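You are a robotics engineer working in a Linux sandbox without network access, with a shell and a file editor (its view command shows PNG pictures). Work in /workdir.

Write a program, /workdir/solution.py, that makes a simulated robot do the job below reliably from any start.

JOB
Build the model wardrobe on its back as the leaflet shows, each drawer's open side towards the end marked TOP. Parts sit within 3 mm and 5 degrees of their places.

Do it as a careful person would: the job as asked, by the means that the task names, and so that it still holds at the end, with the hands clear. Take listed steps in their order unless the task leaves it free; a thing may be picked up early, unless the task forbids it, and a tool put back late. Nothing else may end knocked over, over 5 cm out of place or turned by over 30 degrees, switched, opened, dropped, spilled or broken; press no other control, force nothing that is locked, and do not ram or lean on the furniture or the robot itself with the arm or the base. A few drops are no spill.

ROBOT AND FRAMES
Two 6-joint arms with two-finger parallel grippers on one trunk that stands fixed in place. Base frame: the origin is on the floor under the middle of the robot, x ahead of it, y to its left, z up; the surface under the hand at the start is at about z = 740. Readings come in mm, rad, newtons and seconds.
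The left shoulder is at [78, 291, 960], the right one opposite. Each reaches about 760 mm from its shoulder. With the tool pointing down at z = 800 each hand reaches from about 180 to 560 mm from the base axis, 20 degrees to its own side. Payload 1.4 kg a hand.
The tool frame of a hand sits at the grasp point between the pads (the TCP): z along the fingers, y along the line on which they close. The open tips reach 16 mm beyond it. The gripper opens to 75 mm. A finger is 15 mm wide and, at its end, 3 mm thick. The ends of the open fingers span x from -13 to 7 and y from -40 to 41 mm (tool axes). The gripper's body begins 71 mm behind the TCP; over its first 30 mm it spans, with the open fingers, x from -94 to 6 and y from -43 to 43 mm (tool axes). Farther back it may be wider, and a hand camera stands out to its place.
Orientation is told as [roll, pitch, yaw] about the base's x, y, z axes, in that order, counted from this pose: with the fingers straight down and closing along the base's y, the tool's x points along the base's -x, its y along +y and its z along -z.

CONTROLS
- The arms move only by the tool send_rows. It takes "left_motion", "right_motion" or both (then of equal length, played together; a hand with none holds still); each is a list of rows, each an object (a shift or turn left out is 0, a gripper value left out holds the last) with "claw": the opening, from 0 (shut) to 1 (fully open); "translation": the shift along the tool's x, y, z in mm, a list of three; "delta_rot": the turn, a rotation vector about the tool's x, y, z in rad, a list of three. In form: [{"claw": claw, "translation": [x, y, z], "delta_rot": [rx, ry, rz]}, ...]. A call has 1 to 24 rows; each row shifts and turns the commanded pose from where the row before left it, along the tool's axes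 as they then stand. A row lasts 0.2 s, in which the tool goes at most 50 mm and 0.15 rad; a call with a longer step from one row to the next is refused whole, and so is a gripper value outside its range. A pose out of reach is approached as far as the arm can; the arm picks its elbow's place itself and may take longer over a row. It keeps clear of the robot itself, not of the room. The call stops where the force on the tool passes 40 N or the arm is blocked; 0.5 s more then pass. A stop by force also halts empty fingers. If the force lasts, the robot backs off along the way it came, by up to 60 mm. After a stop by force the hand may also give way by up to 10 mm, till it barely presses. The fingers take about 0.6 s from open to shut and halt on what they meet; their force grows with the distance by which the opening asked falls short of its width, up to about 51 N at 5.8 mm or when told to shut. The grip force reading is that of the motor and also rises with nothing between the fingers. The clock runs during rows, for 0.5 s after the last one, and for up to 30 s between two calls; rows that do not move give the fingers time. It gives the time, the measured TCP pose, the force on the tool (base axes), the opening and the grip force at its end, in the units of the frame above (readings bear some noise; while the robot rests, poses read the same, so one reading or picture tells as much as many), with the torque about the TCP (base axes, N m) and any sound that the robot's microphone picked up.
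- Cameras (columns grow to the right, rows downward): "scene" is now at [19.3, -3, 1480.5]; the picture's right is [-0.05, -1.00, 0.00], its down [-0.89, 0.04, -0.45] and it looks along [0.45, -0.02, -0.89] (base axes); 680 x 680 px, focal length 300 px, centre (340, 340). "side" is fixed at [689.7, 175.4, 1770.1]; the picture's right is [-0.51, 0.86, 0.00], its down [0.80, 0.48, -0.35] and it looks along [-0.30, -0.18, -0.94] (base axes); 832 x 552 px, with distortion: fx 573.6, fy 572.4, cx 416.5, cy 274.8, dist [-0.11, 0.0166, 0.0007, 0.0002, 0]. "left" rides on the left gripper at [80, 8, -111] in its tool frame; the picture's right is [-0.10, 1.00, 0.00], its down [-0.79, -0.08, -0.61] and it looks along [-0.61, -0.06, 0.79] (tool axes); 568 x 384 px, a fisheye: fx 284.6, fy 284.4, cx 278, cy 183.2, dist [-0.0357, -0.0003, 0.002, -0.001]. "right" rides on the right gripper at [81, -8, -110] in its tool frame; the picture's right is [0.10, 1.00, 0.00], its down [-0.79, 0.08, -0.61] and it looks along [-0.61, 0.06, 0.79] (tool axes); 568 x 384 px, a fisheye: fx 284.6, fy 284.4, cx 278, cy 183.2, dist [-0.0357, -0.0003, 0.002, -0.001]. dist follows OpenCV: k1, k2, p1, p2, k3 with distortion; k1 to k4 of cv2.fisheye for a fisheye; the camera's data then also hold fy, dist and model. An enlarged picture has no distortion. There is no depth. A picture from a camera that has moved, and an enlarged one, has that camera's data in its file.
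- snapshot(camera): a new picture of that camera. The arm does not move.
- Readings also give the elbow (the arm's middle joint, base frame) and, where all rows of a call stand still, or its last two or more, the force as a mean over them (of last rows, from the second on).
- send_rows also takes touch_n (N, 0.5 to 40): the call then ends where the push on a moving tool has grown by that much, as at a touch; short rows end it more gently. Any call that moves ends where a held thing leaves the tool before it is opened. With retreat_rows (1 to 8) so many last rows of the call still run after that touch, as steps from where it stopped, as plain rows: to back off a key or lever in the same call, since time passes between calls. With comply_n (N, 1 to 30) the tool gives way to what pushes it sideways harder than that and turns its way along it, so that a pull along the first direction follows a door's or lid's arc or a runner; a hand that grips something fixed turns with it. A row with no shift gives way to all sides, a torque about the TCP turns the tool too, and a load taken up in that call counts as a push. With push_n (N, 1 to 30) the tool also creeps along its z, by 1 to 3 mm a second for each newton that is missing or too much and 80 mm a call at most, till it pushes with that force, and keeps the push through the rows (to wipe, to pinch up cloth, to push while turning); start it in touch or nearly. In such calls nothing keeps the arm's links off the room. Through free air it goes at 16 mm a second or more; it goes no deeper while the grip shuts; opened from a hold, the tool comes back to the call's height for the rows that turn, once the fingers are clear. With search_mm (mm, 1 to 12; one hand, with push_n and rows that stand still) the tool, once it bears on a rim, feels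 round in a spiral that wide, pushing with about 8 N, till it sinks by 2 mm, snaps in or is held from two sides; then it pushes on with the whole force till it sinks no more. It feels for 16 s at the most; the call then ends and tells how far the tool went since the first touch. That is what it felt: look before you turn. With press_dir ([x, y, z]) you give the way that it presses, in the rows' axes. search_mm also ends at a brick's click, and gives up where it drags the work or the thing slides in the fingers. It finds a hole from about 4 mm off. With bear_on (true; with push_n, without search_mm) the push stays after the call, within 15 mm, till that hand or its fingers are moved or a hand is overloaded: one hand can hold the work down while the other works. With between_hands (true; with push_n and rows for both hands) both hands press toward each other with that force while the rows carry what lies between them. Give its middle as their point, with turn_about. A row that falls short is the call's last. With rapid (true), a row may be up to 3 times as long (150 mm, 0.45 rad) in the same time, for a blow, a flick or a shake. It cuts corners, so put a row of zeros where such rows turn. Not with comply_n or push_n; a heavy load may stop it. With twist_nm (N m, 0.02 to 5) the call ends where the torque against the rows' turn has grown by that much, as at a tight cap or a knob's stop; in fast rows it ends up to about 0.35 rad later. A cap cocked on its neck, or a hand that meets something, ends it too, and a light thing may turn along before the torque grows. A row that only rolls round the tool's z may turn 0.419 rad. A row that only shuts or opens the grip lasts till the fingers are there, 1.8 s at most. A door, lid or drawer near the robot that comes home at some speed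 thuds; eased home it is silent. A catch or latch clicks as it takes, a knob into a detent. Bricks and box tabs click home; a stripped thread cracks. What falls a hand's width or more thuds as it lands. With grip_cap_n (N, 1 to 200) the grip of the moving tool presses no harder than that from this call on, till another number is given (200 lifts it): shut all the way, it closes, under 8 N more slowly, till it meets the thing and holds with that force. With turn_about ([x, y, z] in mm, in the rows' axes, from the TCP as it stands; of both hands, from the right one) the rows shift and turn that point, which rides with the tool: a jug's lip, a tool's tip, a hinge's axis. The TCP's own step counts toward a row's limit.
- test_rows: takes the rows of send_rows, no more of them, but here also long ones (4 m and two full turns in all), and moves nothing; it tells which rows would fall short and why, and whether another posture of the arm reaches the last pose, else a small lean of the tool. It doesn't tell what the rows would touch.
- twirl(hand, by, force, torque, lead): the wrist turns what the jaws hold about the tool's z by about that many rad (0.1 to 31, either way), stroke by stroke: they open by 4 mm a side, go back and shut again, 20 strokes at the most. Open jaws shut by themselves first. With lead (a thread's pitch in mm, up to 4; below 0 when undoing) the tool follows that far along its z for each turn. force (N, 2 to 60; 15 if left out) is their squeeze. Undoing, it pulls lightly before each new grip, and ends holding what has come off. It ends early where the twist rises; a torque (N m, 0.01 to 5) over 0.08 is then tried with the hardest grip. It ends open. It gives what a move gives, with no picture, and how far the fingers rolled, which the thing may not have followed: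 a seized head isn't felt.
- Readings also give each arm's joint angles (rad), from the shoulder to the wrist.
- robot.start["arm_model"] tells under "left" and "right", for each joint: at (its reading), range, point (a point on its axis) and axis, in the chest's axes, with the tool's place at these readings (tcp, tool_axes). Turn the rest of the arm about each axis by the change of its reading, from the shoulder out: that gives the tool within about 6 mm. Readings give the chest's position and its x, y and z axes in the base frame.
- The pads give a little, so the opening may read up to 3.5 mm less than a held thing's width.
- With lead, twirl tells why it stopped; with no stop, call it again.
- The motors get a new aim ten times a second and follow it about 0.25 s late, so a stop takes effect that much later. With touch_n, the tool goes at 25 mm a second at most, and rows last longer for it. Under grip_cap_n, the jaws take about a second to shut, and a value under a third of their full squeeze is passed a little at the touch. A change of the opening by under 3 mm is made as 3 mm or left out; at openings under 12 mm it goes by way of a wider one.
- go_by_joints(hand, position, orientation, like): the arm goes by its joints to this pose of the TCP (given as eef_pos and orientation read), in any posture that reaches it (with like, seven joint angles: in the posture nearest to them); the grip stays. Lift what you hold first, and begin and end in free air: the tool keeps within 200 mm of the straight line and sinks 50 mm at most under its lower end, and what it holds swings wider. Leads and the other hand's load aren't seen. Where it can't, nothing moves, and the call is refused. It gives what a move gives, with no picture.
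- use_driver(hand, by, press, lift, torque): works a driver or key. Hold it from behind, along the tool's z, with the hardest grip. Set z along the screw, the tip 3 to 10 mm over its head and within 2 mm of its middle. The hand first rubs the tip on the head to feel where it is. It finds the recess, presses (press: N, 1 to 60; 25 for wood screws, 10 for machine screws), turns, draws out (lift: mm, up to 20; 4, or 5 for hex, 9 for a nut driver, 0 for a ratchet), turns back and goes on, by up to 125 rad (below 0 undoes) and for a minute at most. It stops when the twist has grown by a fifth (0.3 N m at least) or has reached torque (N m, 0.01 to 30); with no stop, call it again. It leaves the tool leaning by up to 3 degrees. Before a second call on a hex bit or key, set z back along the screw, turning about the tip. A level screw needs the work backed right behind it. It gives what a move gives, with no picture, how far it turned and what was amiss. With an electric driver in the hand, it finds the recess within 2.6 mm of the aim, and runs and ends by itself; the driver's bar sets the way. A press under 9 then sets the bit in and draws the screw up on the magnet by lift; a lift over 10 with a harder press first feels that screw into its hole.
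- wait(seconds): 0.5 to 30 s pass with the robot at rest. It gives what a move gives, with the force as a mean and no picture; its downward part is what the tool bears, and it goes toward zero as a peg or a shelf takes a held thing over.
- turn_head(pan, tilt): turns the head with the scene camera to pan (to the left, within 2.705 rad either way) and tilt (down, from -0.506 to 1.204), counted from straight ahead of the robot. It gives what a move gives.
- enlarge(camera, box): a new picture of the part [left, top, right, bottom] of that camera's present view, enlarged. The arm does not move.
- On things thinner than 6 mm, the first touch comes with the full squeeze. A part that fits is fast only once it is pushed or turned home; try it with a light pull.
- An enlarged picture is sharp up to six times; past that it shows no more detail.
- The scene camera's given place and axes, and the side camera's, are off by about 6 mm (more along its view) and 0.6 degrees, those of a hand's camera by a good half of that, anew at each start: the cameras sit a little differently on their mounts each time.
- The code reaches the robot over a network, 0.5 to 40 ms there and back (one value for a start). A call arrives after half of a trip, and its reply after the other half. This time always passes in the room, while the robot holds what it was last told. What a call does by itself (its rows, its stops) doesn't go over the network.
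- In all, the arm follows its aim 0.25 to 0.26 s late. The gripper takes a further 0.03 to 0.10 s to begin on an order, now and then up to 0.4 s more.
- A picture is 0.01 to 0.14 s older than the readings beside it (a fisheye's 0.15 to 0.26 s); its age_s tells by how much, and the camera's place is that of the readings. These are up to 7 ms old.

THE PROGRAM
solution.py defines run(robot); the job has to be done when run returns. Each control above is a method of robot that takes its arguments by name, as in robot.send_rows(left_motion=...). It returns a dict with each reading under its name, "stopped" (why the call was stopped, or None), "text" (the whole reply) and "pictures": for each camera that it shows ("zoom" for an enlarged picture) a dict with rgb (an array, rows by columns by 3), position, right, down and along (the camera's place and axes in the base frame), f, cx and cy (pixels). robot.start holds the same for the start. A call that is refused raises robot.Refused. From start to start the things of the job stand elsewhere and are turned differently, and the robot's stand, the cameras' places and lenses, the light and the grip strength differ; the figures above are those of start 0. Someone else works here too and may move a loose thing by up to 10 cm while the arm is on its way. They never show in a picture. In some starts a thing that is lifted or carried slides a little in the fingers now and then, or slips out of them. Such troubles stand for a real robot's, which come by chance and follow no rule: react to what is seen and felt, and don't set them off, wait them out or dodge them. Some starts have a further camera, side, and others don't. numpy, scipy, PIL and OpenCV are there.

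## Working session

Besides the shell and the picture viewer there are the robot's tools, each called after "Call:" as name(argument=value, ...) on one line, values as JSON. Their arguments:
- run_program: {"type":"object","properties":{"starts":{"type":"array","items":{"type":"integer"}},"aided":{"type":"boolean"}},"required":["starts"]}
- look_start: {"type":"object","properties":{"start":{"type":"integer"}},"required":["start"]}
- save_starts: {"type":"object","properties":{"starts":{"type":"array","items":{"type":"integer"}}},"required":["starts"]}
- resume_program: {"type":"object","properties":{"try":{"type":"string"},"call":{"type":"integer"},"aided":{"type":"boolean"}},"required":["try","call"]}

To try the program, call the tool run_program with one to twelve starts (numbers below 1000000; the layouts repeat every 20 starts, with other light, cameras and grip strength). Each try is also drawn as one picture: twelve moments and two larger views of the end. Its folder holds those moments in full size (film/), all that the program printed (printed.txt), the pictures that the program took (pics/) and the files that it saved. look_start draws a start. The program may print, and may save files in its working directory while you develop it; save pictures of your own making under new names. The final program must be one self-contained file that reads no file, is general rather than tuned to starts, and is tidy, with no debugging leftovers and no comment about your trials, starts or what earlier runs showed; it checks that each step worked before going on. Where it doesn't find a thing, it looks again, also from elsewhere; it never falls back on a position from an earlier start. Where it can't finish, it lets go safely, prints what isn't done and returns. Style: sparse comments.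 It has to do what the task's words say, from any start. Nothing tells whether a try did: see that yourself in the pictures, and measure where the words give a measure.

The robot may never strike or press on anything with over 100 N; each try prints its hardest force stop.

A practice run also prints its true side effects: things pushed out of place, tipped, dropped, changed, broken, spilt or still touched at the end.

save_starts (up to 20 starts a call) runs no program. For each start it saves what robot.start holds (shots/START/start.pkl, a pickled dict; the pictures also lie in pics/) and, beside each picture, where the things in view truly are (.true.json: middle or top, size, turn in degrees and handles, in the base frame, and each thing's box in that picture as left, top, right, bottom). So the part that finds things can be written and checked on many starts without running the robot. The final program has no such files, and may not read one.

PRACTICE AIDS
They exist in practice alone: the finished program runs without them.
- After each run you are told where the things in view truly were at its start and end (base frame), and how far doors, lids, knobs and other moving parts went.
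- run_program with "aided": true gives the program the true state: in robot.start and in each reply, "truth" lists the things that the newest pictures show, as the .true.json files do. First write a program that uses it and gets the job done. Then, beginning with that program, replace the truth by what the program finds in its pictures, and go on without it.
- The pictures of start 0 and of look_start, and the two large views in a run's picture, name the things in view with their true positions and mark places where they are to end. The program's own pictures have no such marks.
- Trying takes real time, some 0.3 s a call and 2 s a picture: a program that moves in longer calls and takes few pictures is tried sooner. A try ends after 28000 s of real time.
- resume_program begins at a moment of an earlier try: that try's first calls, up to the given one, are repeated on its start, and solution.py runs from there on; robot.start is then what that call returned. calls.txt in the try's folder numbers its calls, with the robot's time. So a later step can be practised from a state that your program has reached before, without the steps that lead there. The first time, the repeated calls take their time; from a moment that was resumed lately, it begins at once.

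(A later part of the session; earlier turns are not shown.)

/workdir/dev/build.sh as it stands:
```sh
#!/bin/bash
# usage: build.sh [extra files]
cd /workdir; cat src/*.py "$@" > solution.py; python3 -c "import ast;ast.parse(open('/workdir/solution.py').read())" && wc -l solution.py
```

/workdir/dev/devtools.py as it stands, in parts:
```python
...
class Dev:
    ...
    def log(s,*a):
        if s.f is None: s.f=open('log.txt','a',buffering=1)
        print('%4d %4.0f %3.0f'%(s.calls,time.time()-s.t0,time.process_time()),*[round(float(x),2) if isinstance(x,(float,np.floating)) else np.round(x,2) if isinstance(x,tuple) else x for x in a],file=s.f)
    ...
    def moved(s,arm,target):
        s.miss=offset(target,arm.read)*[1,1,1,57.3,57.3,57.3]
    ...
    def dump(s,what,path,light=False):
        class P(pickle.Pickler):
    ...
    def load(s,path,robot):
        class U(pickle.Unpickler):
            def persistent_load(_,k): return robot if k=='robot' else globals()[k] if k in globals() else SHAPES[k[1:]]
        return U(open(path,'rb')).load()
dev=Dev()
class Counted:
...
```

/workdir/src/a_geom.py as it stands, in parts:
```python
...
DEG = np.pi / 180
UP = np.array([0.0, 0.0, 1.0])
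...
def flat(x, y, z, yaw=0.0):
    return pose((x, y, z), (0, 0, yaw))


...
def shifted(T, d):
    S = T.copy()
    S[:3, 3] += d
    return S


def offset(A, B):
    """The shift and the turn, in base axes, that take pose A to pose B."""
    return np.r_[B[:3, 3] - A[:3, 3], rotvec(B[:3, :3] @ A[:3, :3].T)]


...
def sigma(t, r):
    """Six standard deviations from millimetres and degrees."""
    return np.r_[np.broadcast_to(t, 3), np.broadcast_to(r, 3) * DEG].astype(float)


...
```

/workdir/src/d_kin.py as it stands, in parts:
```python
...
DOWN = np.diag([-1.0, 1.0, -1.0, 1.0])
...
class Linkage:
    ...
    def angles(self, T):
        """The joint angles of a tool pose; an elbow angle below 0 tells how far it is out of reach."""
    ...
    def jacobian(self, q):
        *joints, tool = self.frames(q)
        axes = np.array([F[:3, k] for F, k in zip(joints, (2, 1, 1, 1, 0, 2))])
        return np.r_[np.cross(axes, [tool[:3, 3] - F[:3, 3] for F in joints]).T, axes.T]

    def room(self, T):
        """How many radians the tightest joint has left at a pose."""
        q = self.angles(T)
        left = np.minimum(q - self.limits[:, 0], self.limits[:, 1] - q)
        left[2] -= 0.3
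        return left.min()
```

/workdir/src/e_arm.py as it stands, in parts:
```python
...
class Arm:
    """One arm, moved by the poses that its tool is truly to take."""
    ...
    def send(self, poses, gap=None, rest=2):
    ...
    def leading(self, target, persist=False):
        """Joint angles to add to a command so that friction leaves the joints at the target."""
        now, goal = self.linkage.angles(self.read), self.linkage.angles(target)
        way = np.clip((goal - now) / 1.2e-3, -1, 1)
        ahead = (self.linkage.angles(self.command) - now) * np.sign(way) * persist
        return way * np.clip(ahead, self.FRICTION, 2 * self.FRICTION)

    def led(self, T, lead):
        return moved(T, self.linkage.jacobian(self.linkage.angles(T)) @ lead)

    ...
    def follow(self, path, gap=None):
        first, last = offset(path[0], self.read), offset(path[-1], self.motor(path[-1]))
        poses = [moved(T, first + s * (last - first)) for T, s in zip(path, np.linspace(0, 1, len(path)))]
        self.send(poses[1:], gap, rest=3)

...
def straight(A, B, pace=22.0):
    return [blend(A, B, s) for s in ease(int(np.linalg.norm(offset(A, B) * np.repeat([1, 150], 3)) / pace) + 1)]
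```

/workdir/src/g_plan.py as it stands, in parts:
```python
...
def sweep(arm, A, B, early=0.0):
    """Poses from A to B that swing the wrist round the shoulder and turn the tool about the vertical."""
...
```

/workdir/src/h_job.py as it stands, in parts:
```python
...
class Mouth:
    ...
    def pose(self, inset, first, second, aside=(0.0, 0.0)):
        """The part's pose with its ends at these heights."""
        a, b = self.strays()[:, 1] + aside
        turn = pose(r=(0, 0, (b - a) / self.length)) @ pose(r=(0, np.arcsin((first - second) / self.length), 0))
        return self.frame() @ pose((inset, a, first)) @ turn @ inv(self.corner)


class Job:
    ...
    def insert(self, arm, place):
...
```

View /tmp/lag3.png

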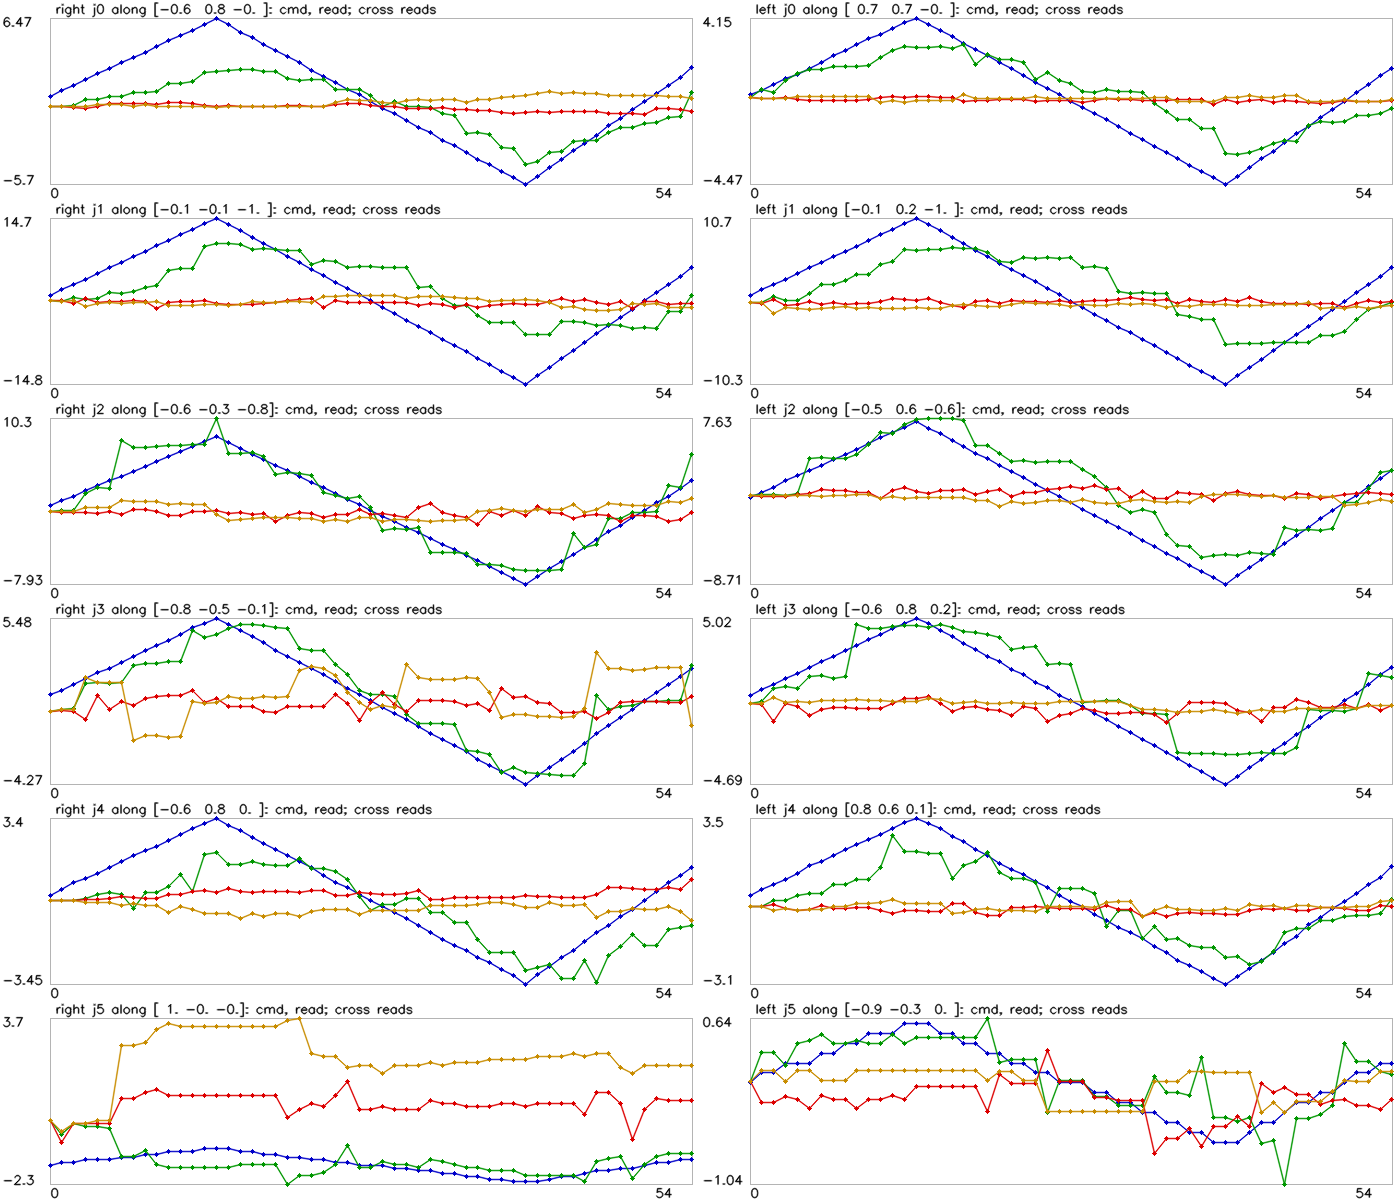

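```bash
cd /workdir; grep -v "obs top\|improve" runs/013_start0/log.txt | awk '/CHECKPOINT divider/{f=1} f' | cut -c1-170 | grep -v "pick \|gripped\|lifted\|hover" | head -150
```

```text
 424  548  73 CHECKPOINT divider
 424  548  73 PLAN divider right 0.51 [-2.55  0.   56.87] [ 0.17  0.   -0.98] [0. 1. 0.]
 447  574  75 line up [ 7  6 21] [ 6.2   0.59  6.26  5.96  0.32 20.64] [-0.22  0.73 -0.44  0.17] [ 0.4 -0.2 -1.1]
 450  576  75 line up [ 7 -6  9] [ 6.42 -0.11 -5.67  6.21  0.16  8.77] [-0.2   1.4  -0.46  0.5 ] [ 0.1  0.4 -0.9]
 453  579  75 work in [-3. -6.  9.] [0. 0.] [ 1.23  1.52 -8.07  0.88 -1.07  7.87] [-0.17 -0.51 -0.4   0.64] [-1.   0.1 -0.5]
 456  582  76 line up [-3. -6.  5.] [  0.1    0.15 -10.45  -0.69   0.29   3.58] [-0.88  0.26 -0.53  0.17] [-0.2  1.4 -1.3]
 459  585  76 line up [-3. -6.  5.] [ -0.02   1.42 -11.09  -0.76   0.72   2.59] [-0.82 -0.67 -0.5  -0.01] [ 0.5  1.3 -1.2]
 462  588  76 line up [-3. -6.  5.] [-0.12  0.77 -8.55 -0.73  0.77  3.92] [-0.78 -0.06 -0.51  0.02] [ 1.4  0.5 -0.7]
 465  592  76 work in [-3. -9. -6.] [0. 0.] [ -0.46  -0.14 -13.02  -0.82   0.56  -6.91] [-0.81  1.21 -0.53 -0.04] [ 0.4  1.  -0.4]
 468  596  76 down -33.95 [ -0.3    1.85 -33.21  -0.73   0.14 -31.49] [-0.91 -0.87 -0.49  0.  ] [ 0.1  0.9 -0.5]
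 471  600  77 down -67.4 [ -0.27   1.01 -67.38  -0.37   1.25 -66.23] [-0.59 -0.   -0.5  -0.  ] [-0.1 -0.4 -0.1]
 475  604  77 settle divider [  0.92 136.  ] [ 0.63  0.3  -0.12  0.57  0.03  0.01]
 478  607  77 CHECKPOINT rail
 478  607  77 PLAN rail left 0.51 [-2.55  0.   13.97] [ 0.17  0.   -0.98] [0. 1. 0.]
 504  633  79 line up [ 7  6 21] [ 9.41 -2.38  6.39  8.03 -1.86 21.23] [-0.72 -0.66 -0.22 -0.74] [-0.4  0.5  0.1]
 507  635  80 line up [ 7  6 21] [ 8.77 -1.08  5.38  7.45 -0.93 20.6 ] [-0.64 -0.63 -0.25 -0.73] [-0.9  0.6  0.3]
 510  638  80 line up [ 7 -6  9] [ 8.05 -0.79 -3.74  6.67 -0.81 11.94] [-0.6  -0.64 -0.2  -0.72] [ 0.5 -0.5 -0.9]
 513  640  80 line up [ 7 -6  9] [ 7.89 -0.54 -4.96  6.63 -0.27  9.33] [-0.62 -0.63 -0.18 -0.75] [0.7 0.1 0.3]
 516  644  80 work in [-3. -6.  9.] [0. 0.] [ 3.09 -2.02 -6.56  0.93 -2.57 11.39] [-1.13 -0.67 -0.26 -0.63] [-1.7  1.2  0.1]
 519  649  81 work in [-3. -6.  9.] [1. 0.] [ 1.41 -0.35 -8.26  0.05 -0.66  7.21] [-0.67 -0.63 -0.27 -0.62] [ 1.2 -0.4 -0.4]
 522  652  81 line up [-3. -6.  5.] [ 0.05  0.39 -8.88 -1.69  0.14  4.16] [-1.3  -0.68 -0.25 -0.6 ] [ 1.1 -1.9 -0.3]
 525  657  81 work in [-3. -9. -6.] [0. 0.] [ -0.05   0.15 -12.24  -1.11   0.2   -7.81] [-1.27 -0.85 -0.29 -0.58] [ 1.4 -0.6 -0.5]
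 528  660  82 down -15.95 [  0.76  -0.3  -17.47   0.13   0.39 -15.98] [-0.71 -0.69 -0.09 -0.46] [ 1.1 -0.9  0. ]
 531  664  82 down -31.4 [  0.35  -0.33 -30.58  -0.18  -0.45 -27.91] [-0.71 -0.82 -0.21 -0.56] [-0.1  0.1  0. ]
 535  667  82 settle rail [ 0.81 58.  ] [-0.29  0.93 -0.22 -0.09 -0.03  0.03]
 538  671  83 CHECKPOINT long shelf
 538  671  83 PLAN long shelf left 4.23 [-2.55  0.   45.57] [ 0.17  0.   -0.98] [0. 1. 0.]
 560  698  86 line up [ 7  6 21] [ 8.05 -0.94  8.13  6.8  -1.25 22.52] [-0.77 -0.78 -0.34 -0.53] [-0.6 -0.4  0.5]
 563  700  86 line up [ 7 -6  9] [ 7.66 -1.08 -3.82  6.28 -1.3  10.59] [-0.84 -0.82 -0.29 -0.69] [ 0.2  0.8 -0.4]
 566  703  87 line up [ 7 -6  9] [ 9.63  1.18 -6.99  8.13  0.79  8.23] [-0.87 -0.86 -0.29 -0.65] [ 0.5 -0.4  0.4]
 569  706  87 line up [ 7 -6  9] [ 9.61  1.35 -6.73  8.1   1.63  8.59] [-0.86 -0.86 -0.29 -0.62] [-1.4  2.2 -0.4]
 572  708  87 line up [ 7 -6  9] [ 9.25 -0.19 -7.4   7.69 -0.    8.13] [-0.85 -0.83 -0.26 -0.64] [-1.4  1.2 -0.5]
 575  712  87 work in [-3. -6.  9.] [0. 0.] [ 3.58 -0.85 -5.72  1.48 -0.5  10.36] [-1.44 -0.81 -0.37 -0.56] [-0.9  2.2 -0.1]
 578  717  88 work in [-3. -6.  9.] [1. 0.] [ 3.54 -0.74 -5.49  1.37 -0.98 11.47] [-1.34 -0.82 -0.32 -0.55] [-1.   0.9  0.6]
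 581  722  88 work in [-3. -6.  9.] [1.5 0. ] [ 1.96 -0.06 -8.14  0.34 -0.76  8.82] [-0.67 -0.8  -0.2  -0.56] [ 0.1 -0.3 -0.8]
 584  728  88 work in [-3. -6.  9.] [-2.  0.] [ 0.64 -0.34 -5.22 -1.54  0.05 11.43] [-1.28 -0.57 -0.21 -0.61] [-0.7  1.2  0.5]
 587  732  89 line up [-3. -6.  5.] [  1.96  -0.39 -11.64   0.71  -0.17   1.05] [-0.62 -0.56 -0.01 -0.67] [ 1.8 -1.  -0.1]
 590  735  89 line up [-3. -6.  5.] [ 1.67 -0.26 -8.9   0.59 -0.44  3.48] [-0.75 -0.89 -0.27 -0.53] [ 2.6 -0.9 -0.3]
 593  738  89 line up [-3. -6.  5.] [ 0.78  0.06 -8.25 -0.29 -0.05  3.62] [-0.83 -0.87 -0.33 -0.55] [-0.4  1.1 -1. ]
 596  741  90 line up [-3. -6.  5.] [ 0.67  0.28 -8.14 -0.51  0.1   3.64] [-0.97 -0.87 -0.35 -0.58] [0.7 0.1 0.2]
 599  745  90 work in [-3. -9. -6.] [0. 0.] [  0.57   0.22 -13.16  -0.71   0.19  -7.31] [-1.45 -0.75 -0.3  -0.62] [ 1.7 -0.7  0.5]
 602  750  90 down -30.7 [  1.1    0.07 -34.17   0.43   0.16 -32.58] [-0.8  -0.78 -0.13 -0.63] [ 0.9 -0.8 -0.6]
 605  755  91 down -60.9 [  0.44   0.09 -58.29  -0.18  -0.02 -57.44] [-0.98 -0.86 -0.35 -0.64] [0.6 0.5 0.1]
 609  759  91 settle long shelf [  0.98 117.  ] [ 0.41  0.93  0.39  0.16  0.04 -0.03]
 612  763  92 CHECKPOINT long shelf
 612  763  92 PLAN long shelf left 0.61 [-2.55  0.   45.57] [ 0.17  0.   -0.98] [0. 1. 0.]
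 640  792  95 line up [ 7  6 21] [ 6.99 -1.6   7.75  5.53 -1.32 22.68] [-0.57 -0.73  0.   -0.56] [-0.1 -0.4  0.3]
 643  795  95 line up [ 7 -6  9] [ 6.4  -1.87 -4.55  4.91 -2.02 10.43] [-0.49 -0.69  0.1  -0.47] [ 0.3 -0.5 -0.2]
 646  798  96 line up [ 7 -6  9] [ 6.75 -0.69 -5.63  5.25 -0.82  9.38] [-0.46 -0.71  0.15 -0.47] [-0.5 -0.1 -0.2]
 649  801  96 work in [-3. -6.  9.] [0. 0.] [ 3.86 -2.4  -7.38  1.54 -2.15  9.37] [-1.18 -0.7   0.02 -0.5 ] [-0.8  2.4 -0.6]
 652  808  96 work in [-3. -6.  9.] [1. 0.] [ 3.75 -2.14 -7.65  1.42 -1.96  9.53] [-1.17 -0.69 -0.02 -0.64] [ 1.3  0.  -0.8]
 655  814  97 work in [-3. -6.  9.] [1.5 0. ] [ 0.98 -0.07 -8.82 -0.72 -0.94  7.7 ] [-0.54 -0.65  0.06 -0.6 ] [ 0.8 -0.6 -0.5]
 658  817  97 line up [-3. -6.  5.] [ 0.92  0.19 -9.13 -1.11 -0.99  4.55] [-1.19 -0.65  0.08 -0.56] [ 0.  -0.4 -0.3]
 661  821  97 line up [-3. -6.  5.] [ 0.83 -0.36 -8.82 -1.12 -0.8   3.92] [-1.06 -0.67  0.24 -0.45] [ 0.1 -1.2 -1.1]
 664  825  98 line up [-3. -6.  5.] [ 0.58 -0.39 -6.45 -1.31 -0.34  5.6 ] [-1.11 -0.68  0.2  -0.5 ] [ 1.1 -1.9  0.1]
 667  830  98 work in [-3. -9. -6.] [0. 0.] [  0.32  -0.28 -12.31  -0.91  -0.54  -7.75] [-1.12 -0.63  0.03 -0.6 ] [ 0.4 -0.8 -0.2]
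 670  836  99 down -30.7 [  1.5   -0.43 -32.34   0.13  -0.4  -31.26] [-0.62 -0.74  0.75 -0.57] [-0.5  0.6  0.2]
 673  842 100 down -60.9 [  0.04  -0.78 -60.52  -0.87  -0.36 -59.45] [-0.82 -0.43  0.09 -0.57] [ 0.3  0.8 -0.2]
 677  846 101 settle long shelf [  0.98 112.  ] [0.75 1.06 0.32 0.09 0.   0.09]
 680  851 101 CHECKPOINT short shelf
 680  851 101 PLAN short shelf right 2.03 [-12.55   0.    45.57] [ 0.17  0.   -0.98] [0. 1. 0.]
 704  881 106 line up [ 7  6 21] [ 6.39  0.95  7.83  5.24  0.96 22.2 ] [0.64 0.73 0.51 0.45] [ 0.5 -0.2 -0.2]
 707  885 106 line up [ 7 -6  9] [ 4.24  0.84 -3.63  3.24  0.9  10.57] [0.74 0.69 0.49 0.42] [ 0.8 -0.6  0. ]
 710  888 107 line up [ 7 -6  9] [ 4.14  0.64 -3.63  3.13  0.78 10.42] [0.69 0.71 0.48 0.42] [ 0.5 -0.2  0.2]
 713  893 107 work in [-3. -6.  9.] [0. 0.] [ 3.45 -1.05 -5.37  1.77 -1.17 11.31] [0.48 0.62 0.43 0.4 ] [-1.2 -1.1  0. ]
 716  898 108 work in [-3. -6.  9.] [1. 0.] [ 3.64 -1.04 -5.9   1.84 -1.83 11.26] [0.43 0.68 0.4  0.39] [-0.8 -0.3  0. ]
 719  904 108 work in [-3. -6.  9.] [1.5 0. ] [ 4.12 -0.8  -7.99  1.95 -2.48  9.21] [0.1  0.67 0.4  0.39] [ 1.1  0.1 -0.1]
 722  908 108 work in [-3. -6.  9.] [2. 0.] [ 1.1   0.1  -6.79 -1.26 -1.81  9.09] [-0.38  0.65  0.39  0.37] [-0.5 -0.5  0.6]
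 725  913 109 line up [-3. -6.  5.] [ 0.85 -0.39 -9.3  -0.85 -0.94  3.11] [-0.46  0.67  0.29  0.41] [2.2 1.3 0.7]
 728  917 110 line up [-3. -6.  5.] [ 0.68 -0.37 -8.74 -0.96 -0.64  2.97] [-0.5   0.66  0.29  0.44] [-0.1 -0.3 -0.5]
 731  921 111 line up [-3. -6.  5.] [ 0.52 -0.41 -7.92 -1.08 -0.62  3.78] [-0.41  0.69  0.35  0.41] [-1.2 -1.4 -0.6]
 734  925 112 line up [-3. -6.  5.] [ 0.29 -0.25 -6.34 -1.34 -0.49  5.37] [-0.43  0.66  0.34  0.43] [-1.  -0.9 -1.3]
 737  932 112 work in [-3. -9. -6.] [0. 0.] [  0.     0.1  -12.3   -1.05  -0.22  -7.61] [-0.54  0.55  0.38  0.37] [1.7 1.3 0.7]
 740  938 113 down -30.7 [ -0.59  -0.04 -29.22  -1.42   0.22 -28.94] [-0.49  0.56  0.34  0.27] [0.5 0.8 0.3]
 743  943 113 down -60.9 [ -0.28  -0.05 -58.7   -1.12  -0.05 -57.78] [-0.52  0.69  0.32  0.47] [-0.1  0.5 -0.3]
 747  947 114 settle short shelf [ 0.92 45.  ] [ 0.69 -0.7   0.27 -0.31 -0.01 -0.07]
 750  951 115 CHECKPOINT short shelf
 750  952 115 PLAN short shelf right 1.07 [-12.55   0.    45.57] [ 0.17  0.   -0.98] [0. 1. 0.]
 773  984 118 line up [ 7  6 21] [ 7.36  1.47  7.34  5.86  1.5  22.37] [0.32 0.65 0.42 0.42] [1.2 0.8 0.1]
 776  989 119 line up [ 7 -6  9] [ 6.1   1.51 -4.35  4.66  1.59 10.28] [0.26 0.65 0.37 0.46] [ 0.7 -1.1 -0.2]
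 779  995 120 line up [ 7 -6  9] [ 7.28 -0.43 -5.84  5.81 -0.64  9.15] [0.31 0.61 0.39 0.47] [ 0.3 -0.3  0.2]
 782 1001 120 work in [-3. -6.  9.] [0. 0.] [ 0.56 -0.41 -6.6  -1.67 -0.5   8.72] [-0.31  0.64  0.47  0.44] [-1.5 -2.   0.5]
 785 1006 121 line up [-3. -6.  5.] [ 0.91 -0.45 -9.72 -0.96 -0.39  3.32] [-0.43  0.57  0.39  0.45] [ 1.3  0.9 -0.4]
 788 1013 122 line up [-3. -6.  5.] [ 0.88 -0.34 -9.54 -0.96 -0.34  3.16] [-0.47  0.57  0.37  0.38] [ 2.   1.  -0.7]
 791 1019 123 line up [-3. -6.  5.] [ 0.34 -0.25 -8.29 -1.27 -0.3   3.47] [-0.38  0.55  0.38  0.43] [0.7 0.6 0.4]
 794 1026 124 line up [-3. -6.  5.] [ 0.37 -0.28 -7.96 -1.22 -0.36  3.81] [-0.38  0.55  0.35  0.38] [ 0.8  0.4 -1.3]
 797 1034 125 work in [-3. -9. -6.] [0. 0.] [ -0.21  -0.23 -10.74  -1.08  -0.1   -6.3 ] [-0.38  0.56  0.37  0.22] [-0.3  0.7 -0.1]
 800 1042 125 down -30.7 [ -0.22  -0.06 -29.    -1.    -0.04 -27.99] [-0.44  0.69  0.33  0.06] [-0.6  0.   0.4]
 803 1051 126 down -60.9 [  0.18  -0.07 -59.54  -0.51  -0.25 -58.73] [-0.37  0.67  0.31  0.04] [ 0.1 -0.5  0.5]
 807 1058 127 settle short shelf [ 0.92 45.  ] [ 0.67 -0.55  0.18 -0.42 -0.02 -0.4 ]
 810 1063 128 CHECKPOINT short shelf
 810 1063 128 PLAN short shelf right 1.05 [-2.55  0.   45.57] [ 0.17  0.   -0.98] [0. 1. 0.]
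 832 1104 131 line up [ 7  6 21] [ 6.31  0.83  8.24  4.25  0.83 22.81] [-0.23  0.67  0.51  0.01] [ 0.1 -0.2  0.5]
 835 1109 132 line up [ 7 -6  9] [ 6.66 -0.53 -4.77  4.63 -0.44  9.8 ] [-0.16  0.65  0.55 -0.03] [ 0.   0.4 -0.1]
 838 1114 132 work in [-3. -6.  9.] [0. 0.] [ 3.99 -1.6  -7.53  1.45 -1.52  9.2 ] [-0.27  0.69  0.53 -0.01] [-1.  -1.4 -0.3]
 841 1125 132 work in [-3. -6.  9.] [1. 0.] [ 3.65 -1.06 -5.94  0.88 -1.83 10.74] [-0.45  0.63  0.57 -0.02] [-0.7 -1.5  0. ]
 844 1133 133 work in [-3. -6.  9.] [1.5 0. ] [ 3.35 -0.96 -6.    0.62 -2.67 10.47] [-0.49  0.64  0.52  0.01] [-0.7 -1.6  0.4]
 847 1140 133 work in [-3. -6.  9.] [2. 0.] [ 3.97 -0.63 -7.23  1.1  -2.66  9.93] [-0.47  0.65  0.53 -0.  ] [-0.1 -1.3  1. ]
 850 1146 134 line up [ 7 -6  9] [ 5.85 -0.34 -8.23  3.47 -0.12  6.78] [-0.45  0.67  0.53  0.01] [ 0.1  0.6 -0.4]
 853 1152 134 work in [-3. -6.  9.] [0. 0.] [ 3.71  1.31 -7.24  1.14  0.55  8.63] [-0.46  0.64  0.53 -0.03] [-0.9 -1.7 -0.7]
 856 1165 134 work in [-3. -6.  9.] [-1.  0.] [ 3.18  1.06 -6.38  0.47  1.06 10.08] [-0.49  0.66  0.53 -0.02] [ 0.5 -1.1  0.4]
 859 1172 135 work in [-3. -6.  9.] [-1.5  0. ] [ 3.03  1.02 -6.42  0.35  1.11  9.94] [-0.49  0.65  0.53 -0.02] [ 0.6 -0.1  0.7]
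 862 1178 135 work in [-3. -6.  9.] [-2.  0.] [ 3.74  0.76 -6.49  0.91  1.64 10.45] [-0.47  0.61  0.57 -0.02] [0.9 0.7 0.5]
 865 1184 136 line up [ 7 -6  9] [ 3.51 -0.22 -8.66  1.56  0.3   7.18] [ 0.24  0.57  0.63 -0.09] [-0.1  0.7  0. ]
 868 1189 136 line up [ 7 -6  9] [ 6.17  0.93 -7.93  4.39  1.01  7.3 ] [ 0.17  0.54  0.52 -0.03] [-0.6  0.8 -0.9]
 871 1193 136 line up [ 7 -6  9] [ 7.89 -1.09 -6.77  6.13 -1.22  8.43] [ 0.27  0.51  0.6  -0.06] [ 0.8  0.9 -0.5]
 874 1197 137 line up [ 7 -6  9] [ 7.49 -0.66 -6.51  5.72 -0.79  8.67] [ 0.19  0.56  0.53 -0.04] [-0.9 -0.2 -0.4]
 877 1203 137 work in [-3. -6.  9.] [0. 0.] [ 3.56  0.53 -6.37  0.9  -0.14  9.85] [-0.51  0.51  0.51  0.  ] [-1.  -2.3  0.1]
 880 1214 138 work in [-3. -6.  9.] [-1.  0.] [ 2.8   0.4  -6.54  0.51  0.27  9.9 ] [-0.07  0.45  0.54 -0.  ] [ 0.3 -0.1  0.3]
 883 1222 138 work in [-3. -6.  9.] [-1.5  0. ] [ 0.63 -0.25 -5.94 -1.98  0.55  9.89] [-0.44  0.44  0.61 -0.07] [ 1.4 -0.4 -0.4]
 886 1228 139 line up [-3. -6.  5.] [ 0.55 -0.21 -6.86 -1.53 -0.42  5.67] [-0.56  0.45  0.55 -0.07] [0.9 0.1 0.1]
 889 1234 139 line up [-3. -6.  5.] [ 0.47 -0.2  -6.91 -1.59 -0.49  5.43] [-0.57  0.49  0.55 -0.01] [ 0.4  0.2 -0.8]
 892 1238 139 line up [-3. -6.  5.] [ 0.54 -0.06 -7.32 -1.41 -0.19  4.67] [-0.44  0.45  0.62 -0.09] [1.5 0.4 0.2]
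 895 1244 140 line up [-3. -6.  5.] [ 0.51 -0.02 -7.12 -1.42 -0.13  4.76] [-0.55  0.43  0.51 -0.01] [-1.3 -1.  -1.6]
 898 1253 141 work in [-3. -9. -6.] [0. 0.] [  0.11   0.24 -11.8   -0.99  -0.15  -7.18] [-0.65  0.46  0.32  0.04] [ 1.2 -0.2 -0.2]
 901 1263 142 down -30.7 [ -0.41  -0.06 -32.35  -1.37  -0.18 -31.94] [-0.67  0.59  0.28  0.03] [ 0.4 -0.2  0.2]
 904 1271 143 down -60.9 [  0.26   0.31 -60.76  -0.75  -0.07 -59.64] [-0.69  0.65  0.3   0.08] [ 0.2 -0.2  1.7]
 908 1278 144 settle short shelf [ 0.97 59.  ] [ 0.94 -0.67  0.52 -0.25 -0.01 -0.41]
 911 1284 145 CHECKPOINT short shelf
 911 1284 145 PLAN short shelf right 1.0 [-2.55  0.   45.57] [ 0.17  0.   -0.98] [0. 1. 0.]
 939 1330 149 line up [ 7  6 21] [ 6.17  1.4   6.83  3.84  1.08 21.47] [-0.41  0.63  0.59 -0.08] [ 0.7 -0.2 -0.3]
 942 1334 150 line up [ 7 -6  9] [ 4.78  0.82 -5.5   2.47  0.78  9.12] [-0.45  0.63  0.54 -0.09] [-0.7  0.   0.5]
 945 1338 150 line up [ 7 -6  9] [ 5.25  0.29 -5.69  2.92  0.34  9.06] [-0.4   0.66  0.58 -0.05] [ 0.   0.6 -0.1]
 948 1344 151 work in [-3. -6.  9.] [0. 0.] [ 4.06  1.01 -8.02  1.37  0.12  8.42] [-0.58  0.65  0.43  0.1 ] [-0.8 -1.2 -0.9]
 951 1355 152 work in [-3. -6.  9.] [-1.  0.] [ 1.18 -0.21 -7.48 -1.53 -0.16  8.65] [-0.51  0.63  0.58 -0.01] [ 0.9 -1.1  0. ]
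 954 1361 152 line up [-3. -6.  5.] [ 0.98 -0.22 -8.41 -1.13 -0.15  4.57] [-0.5   0.63  0.56  0.01] [ 0.7  0.7 -0.7]
 957 1368 153 line up [-3. -6.  5.] [ 0.87 -0.17 -8.01 -1.18 -0.37  4.45] [-0.49  0.61  0.59 -0.05] [ 0.8 -0.2  0. ]
 960 1374 154 line up [-3. -6.  5.] [ 0.74  0.15 -7.26 -1.23  0.22  4.79] [-0.45  0.64  0.62 -0.07] [-1.5 -0.6 -0.2]
 963 1379 154 line up [-3. -6.  5.] [ 0.45  0.35 -6.03 -1.47  0.04  5.68] [-0.45  0.6   0.62 -0.07] [ 0.1  0.3 -0.3]
 966 1388 155 work in [-3. -9. -6.] [0. 0.] [  0.1   -0.06 -10.75  -1.01  -0.14  -6.34] [-0.65  0.42  0.34  0.05] [ 1.9  1.2 -0.4]
 969 1396 156 down -30.7 [ -0.04   0.56 -31.2   -0.99   0.22 -29.77] [-0.64  0.38  0.3   0.05] [-0.2  0.5  0.4]
 972 1408 157 down -60.9 [  0.21   0.45 -61.23  -0.67   0.14 -60.7 ] [-0.61  0.32  0.27  0.02] [0.  0.3 5.1]
 976 1418 159 settle short shelf [ 0.98 43.  ] [ 1.2  -0.72  0.28 -0.45 -0.01 -0.1 ]
 979 1424 159 CHECKPOINT drawer
 979 1426 162 PLAN drawer right 1.42 [ 2.55 -0.   77.67] [-0.17  0.   -0.98] [-0. -1.  0.]
1002 1466 164 line up [ 4  4 15] [ 1.08 -0.55  3.47 -0.25 -0.85 14.57] [-0.06  0.    0.45 -0.  ] [ 0.6  0.4 -0.7]
1005 1470 164 line up [ 4  4 15] [ 1.5  -0.76  3.23  0.13 -0.79 14.36] [-0.11  0.    0.44 -0.  ] [ 0.1  1.6 -0.1]
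1008 1473 165 line up [ 4  4 15] [ 3.25 -1.64  3.19  2.09 -1.88 14.2 ] [ 0.14  0.    0.49 -0.  ] [-0.9 -0.1 -0.5]
1011 1477 165 line up [ 4  4 15] [ 3.67 -1.    3.31  2.4  -1.08 14.3 ] [ 0.03  0.    0.49 -0.  ] [ 0.   0.1 -1.3]
1014 1482 166 work in [ 4 -5  6] [0. 0.] [ 3.89  0.92 -4.77  2.71  0.91  6.25] [ 0.04  0.    0.41 -0.  ] [-0.2  0.6 -0.6]
1017 1486 166 line up [-3 -5  5] [ 1.85  0.27 -6.7   0.59 -0.34  4.52] [-0.01  0.    0.39 -0.  ] [-0.5  0.  -1.3]
1020 1491 167 line up [-3 -5  5] [ 0.15  0.36 -6.19 -1.77 -0.25  4.27] [-0.66  0.    0.53 -0.  ] [-0.5 -0.4 -0.8]
1023 1500 168 work in [-3 -6 -4] [0. 0.] [-0.38 -0.82 -9.26 -1.52 -0.9  -5.78] [-0.65  0.    0.4   0.  ] [ 0.7  0.7 -0.7]
1026 1506 169 line up [-2 -5 -3] [-0.19 -1.46 -8.64 -1.42 -1.74 -5.65] [-0.88  0.    0.29 -0.  ] [ 0.  -0.1 -0.3]
1029 1512 170 line up [-2 -5 -3] [-0.17 -1.04 -8.57 -0.92 -1.41 -5.55] [-0.37  0.    0.31 -0.  ] [-0.2 -0.1 -0.4]
1032 1519 171 line up [-2 -5 -3] [-0.86 -0.   -4.42 -1.83  0.08 -2.4 ] [-0.64  0.    0.31  0.  ] [1.3 1.  0. ]
1035 1527 172 work in [ -2 -18 -15] [0. 0.] [ -0.04   1.2  -18.23  -1.03   0.94 -15.26] [-0.67  0.    0.26 -0.  ] [ 0.9 -0.4 -0.7]
1038 1534 172 down -30.7 [  0.06  -0.05 -33.29  -1.01  -0.1  -31.7 ] [-0.77  0.    0.29  0.  ] [ 0.9  0.7 -0.7]
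1041 1543 173 down -60.9 [ -0.12  -0.24 -60.35  -0.92  -0.3  -59.41] [-0.56  0.    0.23  0.  ] [ 0.  -0.2 -0.1]
1045 1549 174 settle drawer [ 0.98 57.  ] [-1.31 -0.14  1.21  0.33  0.45  0.26]
```

```bash
cd /workdir; cat > dev/exp5.py <<'E'
class Lag:
    def __init__(s):
        s.x=np.array([[3,12,1,4,5,5],[0,0,0,0,0,0]],float).T*1e-3
        s.P=np.array([np.diag([a*a,b*b]) for a,b in zip([1,4,3,3,2,2],[1.5,6,8,6,4,2])])*1e-6
        s.R=(np.array([1.2,3.5,5,5,2.5,2.5])*1e-3)**2
    def learn(s,way,lag,use):
        for j in np.flatnonzero(use):
            h=np.array([way[j],1.0]); s.P[j,1,1]+=s.R[j]*0.02
            k=s.P[j]@h/(h@s.P[j]@h+s.R[j]); s.x[j]+=k*(lag[j]-h@s.x[j]); s.P[j]-=np.outer(k,h@s.P[j])
    def lead(s,way): return s.x[:,0]*way+s.x[:,1]
JUMP=np.array([1.0,3,5,6,3,3])*1e-3
def run(robot):
    robot=Counted(robot); log=[]
    rng=np.random.default_rng(int(abs(robot.start['left_eef_pos'][0])*10))
    k=int(rng.integers(4))
    postures=[('right',flat(480,-20,880,90*DEG)@pose(r=(0,-20*DEG,0))@DOWN),('left',flat(300,30,880,-70*DEG)@DOWN),('right',flat(380,-80,830,80*DEG)@DOWN),('left',flat(370,90,800,0*DEG)@DOWN)]
    arms={s:Arm(robot,s) for s in('left','right')}
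    def park(a): a.follow([a.read]+sweep(a,a.read,flat(250,520 if a.side=='left' else -560,1000)@DOWN))
    for a in arms.values(): park(a)
    for pi in (k,(k+1)%4):
        side,T=postures[pi]; T=shifted(T,UP*50); arm=arms[side]; L=arm.linkage
        if L.room(T)<0.1: T=shifted(flat(470,-20,880,90*DEG)@pose(r=(0,20*DEG,0))@DOWN,UP*20)
        arm.follow([arm.read]+sweep(arm,arm.read,T))
        lat=T[:3,1]; ln=np.cross(lat,UP); 
        rows=[]
        for s,tl in((1,0.4),(-1,1.2)):
            r=ln*70*s-UP*40
            for u,t in((lat,tl),(ln,1.0*1.4),(UP,1.8)): rows.append(np.r_[u,np.cross(r,u)]/t)
        rows.append(np.r_[0,0,0,ln]/0.012); W=np.array(rows)
        J=L.jacobian(L.angles(T)); lag=Lag()
        for mode in 'ABCDE':
            for m in range(14):
                target=moved(T,rng.normal(size=6)*sigma((3,3,4),0.5))
                goal=L.angles(target); errs=[]
                for it in range(7):
                    now=L.angles(arm.read); cmd=L.angles(arm.command); dq=goal-now; e=offset(arm.read,target)
                    way=np.clip(dq/1.2e-3,-1,1)
                    if mode=='A' or (it==0 and mode=='B'):
                        lead=arm.leading(target,it>1)
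                        if mode=='B': lead[2]=0
                        arm.send([arm.led(P,lead) for P in straight(arm.read,target,3)],rest=1)
                    elif it==0:
                        lead=lag.lead(way)
                        arm.send([arm.led(P,lead) for P in straight(arm.read,target,3)],rest=1)
                    elif mode=='B':
                        arm.send([moved(arm.command,0.8*e)],rest=1)
                    else:
                        if mode=='C':
                            dq=np.where(np.abs(dq)>JUMP*0.6,dq,0)
                        else:
                            A=W@J; b=W@e; best=None; noise=(A**2).sum(0)*JUMP**2
                            for S in itertools.product((0,1),repeat=6):
                                S=np.array(S,bool)
                                if not S.any(): continue
                                x=np.linalg.lstsq(np.r_[A[:,S],np.eye(S.sum())/0.015],np.r_[b,np.zeros(S.sum())],rcond=None)[0]
                                c=((A[:,S]@x-b)**2).sum()+noise[S].sum()*(0.5 if mode=='D' else 0.25)+(x**2).sum()/0.015**2
                                if best is None or c<best[0]: best=c,S,x
                            dq=np.zeros(6); dq[best[1]]=best[2]
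                        way=np.sign(dq)
                        new=now+dq+lag.lead(way)
                        stuck=(way!=0)&(way==lastway)&~lastmoved
                        new=np.where(stuck,way*np.maximum(way*new,way*cmd+JUMP*0.8),new)
                        if mode=='E': new=np.where(way==0,now+lag.x[:,1]+np.clip(cmd-now-lag.x[:,1],-0.5*np.abs(lag.x[:,0]),0.5*np.abs(lag.x[:,0])),new)
                        arm.send([moved(arm.command,J@(new-cmd))],rest=1)
                    after=L.angles(arm.read); lastway=np.sign(way); lastmoved=(after-now)*lastway>JUMP*0.8+0.8e-3
                    lag.learn(lastway,L.angles(arm.command)-after,lastmoved)
                    errs.append(W@offset(arm.read,target))
                    log.append((pi,mode,m,it,errs[-1],now,cmd,L.angles(arm.command),after,goal))
            dev.log(pi,mode,(lag.x*1e3).T.ravel())
        park(arm)
    pickle.dump(log,open('log.pkl','wb'))
E
dev/build.sh dev/devtools.py dev/exp5.py
```

```text
1876 solution.py
```

Call:
run_program(starts=[0,1,2,5])

```text
start 0: the simulator could not run this start; take another

start 1: the program ran to its end; ended at 1015 s after 986 calls; force stops 0; side effects: none; picture: runs/015_start1/film.png
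truly, at the start (base frame, mm): grooved back panel middle [439.0, -18.0, 747.0], turned -93.0 degrees; hanging bay side middle [463.0, 145.0, 782.0], turned -90.0 degrees; drawer bay side middle [463.0, -225.0, 782.0], turned -90.0 degrees; model floor board middle [463.0, 185.0, 782.0], turned -90.0 degrees; model roof board middle [463.0, 225.0, 782.0], turned -90.0 degrees; model divider middle [463.0, -185.0, 782.0], turned -90.0 degrees; model clothes rail middle [465.0, 414.0, 762.0], turned -90.0 degrees; long model shelf middle [387.0, 265.0, 774.0], turned -90.0 degrees; long model shelf middle [539.0, 265.0, 774.0], turned -90.0 degrees; short model shelf middle [390.0, -265.0, 774.0], turned -90.0 degrees; short model shelf middle [536.0, -265.0, 774.0], turned -90.0 degrees; short model shelf middle [390.0, -305.0, 774.0], turned -90.0 degrees; short model shelf middle [536.0, -305.0, 774.0], turned -90.0 degrees; model drawer insert middle [328.0, -390.0, 776.0], turned -14.0 degrees; model drawer insert middle [297.0, -496.0, 776.0], turned -133.0 degrees; model drawer insert middle [621.0, -510.0, 776.0], turned 111.0 degrees
truly, at the end (base frame, mm): grooved back panel middle [439.0, -18.0, 747.0], turned -93.0 degrees; hanging bay side middle [463.0, 145.0, 782.0], turned -90.0 degrees; drawer bay side middle [463.0, -225.0, 782.0], turned -90.0 degrees; model floor board middle [463.0, 185.0, 782.0], turned -90.0 degrees; model roof board middle [463.0, 225.0, 782.0], turned -90.0 degrees; model divider middle [463.0, -185.0, 782.0], turned -90.0 degrees; model clothes rail middle [465.0, 414.0, 762.0], turned -90.0 degrees; long model shelf middle [387.0, 265.0, 774.0], turned -90.0 degrees; long model shelf middle [539.0, 265.0, 774.0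], turned -90.0 degrees; short model shelf middle [390.0, -265.0, 774.0], turned -90.0 degrees; short model shelf middle [536.0, -265.0, 774.0], turned -90.0 degrees; short model shelf middle [390.0, -305.0, 774.0], turned -90.0 degrees; short model shelf middle [536.0, -305.0, 774.0], turned -90.0 degrees; model drawer insert middle [328.0, -390.0, 776.0], turned -14.0 degrees; model drawer insert middle [297.0, -496.0, 776.0], turned -133.0 degrees; model drawer insert middle [621.0, -510.0, 776.0], turned 111.0 degrees

start 2: the simulator could not run this start; take another

start 5: the program crashed; ended at 3392 s after 766 calls; force stops 1, the hardest at 40 N; side effects: none; picture: runs/015_start5/film.png
truly, at the start (base frame, mm): grooved back panel middle [396.0, -29.0, 747.0], turned -89.0 degrees; hanging bay side middle [463.0, 145.0, 782.0], turned -90.0 degrees; drawer bay side middle [463.0, -225.0, 782.0], turned -90.0 degrees; model floor board middle [463.0, 185.0, 782.0], turned -90.0 degrees; model roof board middle [463.0, 225.0, 782.0], turned -90.0 degrees; model divider middle [463.0, -185.0, 782.0], turned -90.0 degrees; model clothes rail middle [465.0, 414.0, 762.0], turned -90.0 degrees; long model shelf middle [387.0, 265.0, 774.0], turned -90.0 degrees; long model shelf middle [539.0, 265.0, 774.0], turned -90.0 degrees; short model shelf middle [390.0, -265.0, 774.0], turned -90.0 degrees; short model shelf middle [536.0, -265.0, 774.0], turned -90.0 degrees; short model shelf middle [390.0, -305.0, 774.0], turned -90.0 degrees; short model shelf middle [536.0, -305.0, 774.0], turned -90.0 degrees; model drawer insert middle [341.0, -535.0, 776.0], turned -76.0 degrees; model drawer insert middle [527.0, -534.0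, 776.0], turned 89.0 degrees; model drawer insert middle [646.0, -450.0, 776.0], turned -45.0 degrees
truly, at the end (base frame, mm): grooved back panel middle [396.0, -29.0, 747.0], turned -89.0 degrees; hanging bay side middle [463.0, 145.0, 782.0], turned -90.0 degrees; drawer bay side middle [463.0, -225.0, 782.0], turned -90.0 degrees; model floor board middle [463.0, 185.0, 782.0], turned -90.0 degrees; model roof board middle [463.0, 225.0, 782.0], turned -90.0 degrees; model divider middle [463.0, -185.0, 782.0], turned -90.0 degrees; model clothes rail middle [465.0, 414.0, 762.0], turned -90.0 degrees; long model shelf middle [387.0, 265.0, 774.0], turned -90.0 degrees; long model shelf middle [539.0, 265.0, 774.0], turned -90.0 degrees; short model shelf middle [390.0, -265.0, 774.0], turned -90.0 degrees; short model shelf middle [536.0, -265.0, 774.0], turned -90.0 degrees; short model shelf middle [390.0, -305.0, 774.0], turned -90.0 degrees; short model shelf middle [536.0, -305.0, 774.0], turned -90.0 degrees; model drawer insert middle [341.0, -535.0, 776.0], turned -76.0 degrees; model drawer insert middle [527.0, -534.0, 776.0], turned 89.0 degrees; model drawer insert middle [646.0, -450.0, 776.0], turned -45.0 degrees
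Traceback (most recent call last):
  File "solution.py", line 1869, in run
    arm.send([moved(arm.command,J@(new-cmd))],rest=1)
    ~~~~~~~~^^^^^^^^^^^^^^^^^^^^^^^^^^^^^^^^^^^^^^^^^
  File "solution.py", line 828, in send
    raise Trouble(f"the {self.side} arm stopped: {reply['stopped']}")
<run_path>.Trouble: the right arm stopped: stopped in row 7 (right hand): the force on the tool passed its limit at 40 N (the readings are from after the stop); the commanded pose is now the measured one
```

```bash
cd /workdir; ls runs/015*; cat runs/015_start5/log.txt | cut -c1-200 | head -20; cat runs/015_start1/log.txt; tail -3 runs/015_start5/calls.txt; free -m; ps aux --sort=-%cpu | head -5; cat > dev/lag4.py <<'E'
import sys; sys.path.insert(0,'/workdir/dev')
from lib import *
for f in sys.argv[1:]:
    log=pickle.load(open(f+'/log.pkl','rb'))
    for pi in sorted({l[0] for l in log}):
        for mode in sorted({l[1] for l in log}):
            E=np.array([l[4] for l in log if l[0]==pi and l[1]==mode]); E=E.reshape(-1,7,E.shape[1])
            ok=np.abs(E).max(2)<1; first=np.where(ok.any(1),ok.argmax(1),9)
            print(f[-7:],pi,mode,'first',np.sort(first),'rms it0',np.sqrt((E[:,0]**2).mean(0))[:3],'it2+',np.sqrt((E[:,2:]**2).mean((0,1)))[:3],'ok %.2f'%ok[:,2:].mean())
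E
OMP_NUM_THREADS=1 python3 dev/lag4.py runs/015_start1
```

```text
runs/015_start0:
log.txt
pics
printed.txt
solution.py

runs/015_start1:
calls.txt
film
film.png
log.pkl
log.txt
pics
printed.txt
solution.py

runs/015_start2:
log.txt
pics
printed.txt
solution.py

runs/015_start5:
calls.txt
film
film.png
log.txt
pics
printed.txt
solution.py
 625 2269  13 0 A [  252.53   336.9    161.6    136.47    49.79    25.91   639.4    790.   -1352.54   632.87  -232.52   -30.62]
 761 2378  14 0 B [ -105.49   326.75   186.55   301.55   246.08  -171.18   400.51   260.07 -6274.47  4737.12   410.2   -650.93]
 766 2382  14 STOPPED stopped in row 7 (right hand): the force on the tool passed its limit at 40 N (the readings are from after the stop); the commanded pose is now the measured one
 101  100   1 2 A [ 3.27 12.5   4.69  3.29  5.28  3.31 -0.07 -0.37 -3.12  1.72 -0.83 -1.47]
 199  180   2 2 B [ 3.53 13.32  6.5   4.16  4.88  3.55  0.94 -2.22 -0.2  -0.73 -1.55 -1.65]
 297  259   2 2 C [ 3.15 13.54  6.7   4.35  4.88  3.81  0.17 -1.03 -3.05  0.42 -3.49 -1.84]
 395  340   3 2 D [ 3.25 13.42  7.04  4.66  5.08  3.89  0.35 -1.36 -1.78 -1.   -2.69 -2.51]
 493  415   4 2 E [ 3.17 13.32  7.17  4.58  5.49  3.93 -0.41 -0.82 -3.77 -0.59 -3.14 -1.72]
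 593  503   4 3 A [ 2.54 12.68  5.71  2.35  5.13  5.98 -0.04 -1.6  -0.24 -0.89 -0.02 -0.21]
 691  583   5 3 B [ 2.91 12.57  6.8   2.85  5.63  6.18  0.3  -2.05  0.41 -1.94  1.27 -1.14]
 789  664   5 3 C [ 2.92 12.67  7.39  3.38  5.5   6.31 -0.64  0.16 -4.73  2.23  0.94 -0.91]
 887  737   6 3 D [ 2.94 12.85  7.86  3.81  5.5   6.39 -0.43 -0.91 -2.97  0.47  0.65 -1.22]
 985  817   6 3 E [ 2.81 12.78  7.88  3.92  5.46  6.12 -1.17  0.2  -4.35  2.02  1.83 -1.15]
764 3387.8 s send_rows
765 3390.2 s send_rows
766 3392.1 s send_rows
               total        used        free      shared  buff/cache   available
Mem:            3984         268        3790          13          97        3715
Swap:              0           0           0
USER       PID %CPU %MEM    VSZ   RSS TTY      STAT START   TIME COMMAND
root        51 40.1  0.0      0     0 ?        S    15:47 187:12 [kswapd0]
root      3431  2.3  0.0      0     0 ?        I<   22:17   1:47 [kworker/1:1H-kblockd]
root         1  0.4  0.3  65800 13192 ?        S<Ll 15:47   2:05 /process_api --firecracker-init --addr 0.0.0.0:2024 --max-ws-buffer-size 32768 --block-local-connections --log-vsock-port 5002 --control-vsock-port 5001 --listen-vsock-port 2024 --tcp-readiness-only --auth-required
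_start1 2 A first [0 1 1 2 2 2 2 3 3 3 3 4 9 9] rms it0 [3.72 0.59 1.06] it2+ [1.96 0.49 0.55] ok 0.47
_start1 2 B first [0 1 1 1 1 1 2 2 2 3 3 3 4 9] rms it0 [4.88 1.33 1.29] it2+ [1.44 0.52 0.65] ok 0.44
_start1 2 C first [0 0 0 1 1 1 2 3 3 4 4 5 6 9] rms it0 [2.95 0.55 0.44] it2+ [2.14 0.65 0.45] ok 0.44
_start1 2 D first [0 0 0 0 0 1 1 1 2 2 2 4 5 9] rms it0 [1.94 0.5  0.47] it2+ [1.03 0.57 0.4 ] ok 0.66
_start1 2 E first [0 0 0 0 1 1 1 2 2 2 3 3 4 9] rms it0 [2.31 0.76 0.45] it2+ [1.43 0.61 0.34] ok 0.44
_start1 3 A first [1 1 1 1 2 2 2 2 3 3 4 5 5 6] rms it0 [2.38 1.15 1.39] it2+ [1.41 0.59 0.5 ] ok 0.50
_start1 3 B first [0 1 1 2 2 2 2 2 3 4 4 5 6 9] rms it0 [4.26 1.73 1.34] it2+ [1.32 0.53 0.65] ok 0.51
_start1 3 C first [0 0 0 1 1 1 1 2 2 3 3 4 4 5] rms it0 [2.18 0.77 0.48] it2+ [1.52 0.54 0.41] ok 0.49
_start1 3 D first [0 0 0 0 0 0 0 0 0 1 1 1 9 9] rms it0 [1.23 0.37 0.53] it2+ [1.32 0.51 0.39] ok 0.63
_start1 3 E first [0 0 0 0 0 1 1 1 1 2 2 2 6 9] rms it0 [2.13 0.56 0.32] it2+ [1.46 0.55 0.45] ok 0.59
```

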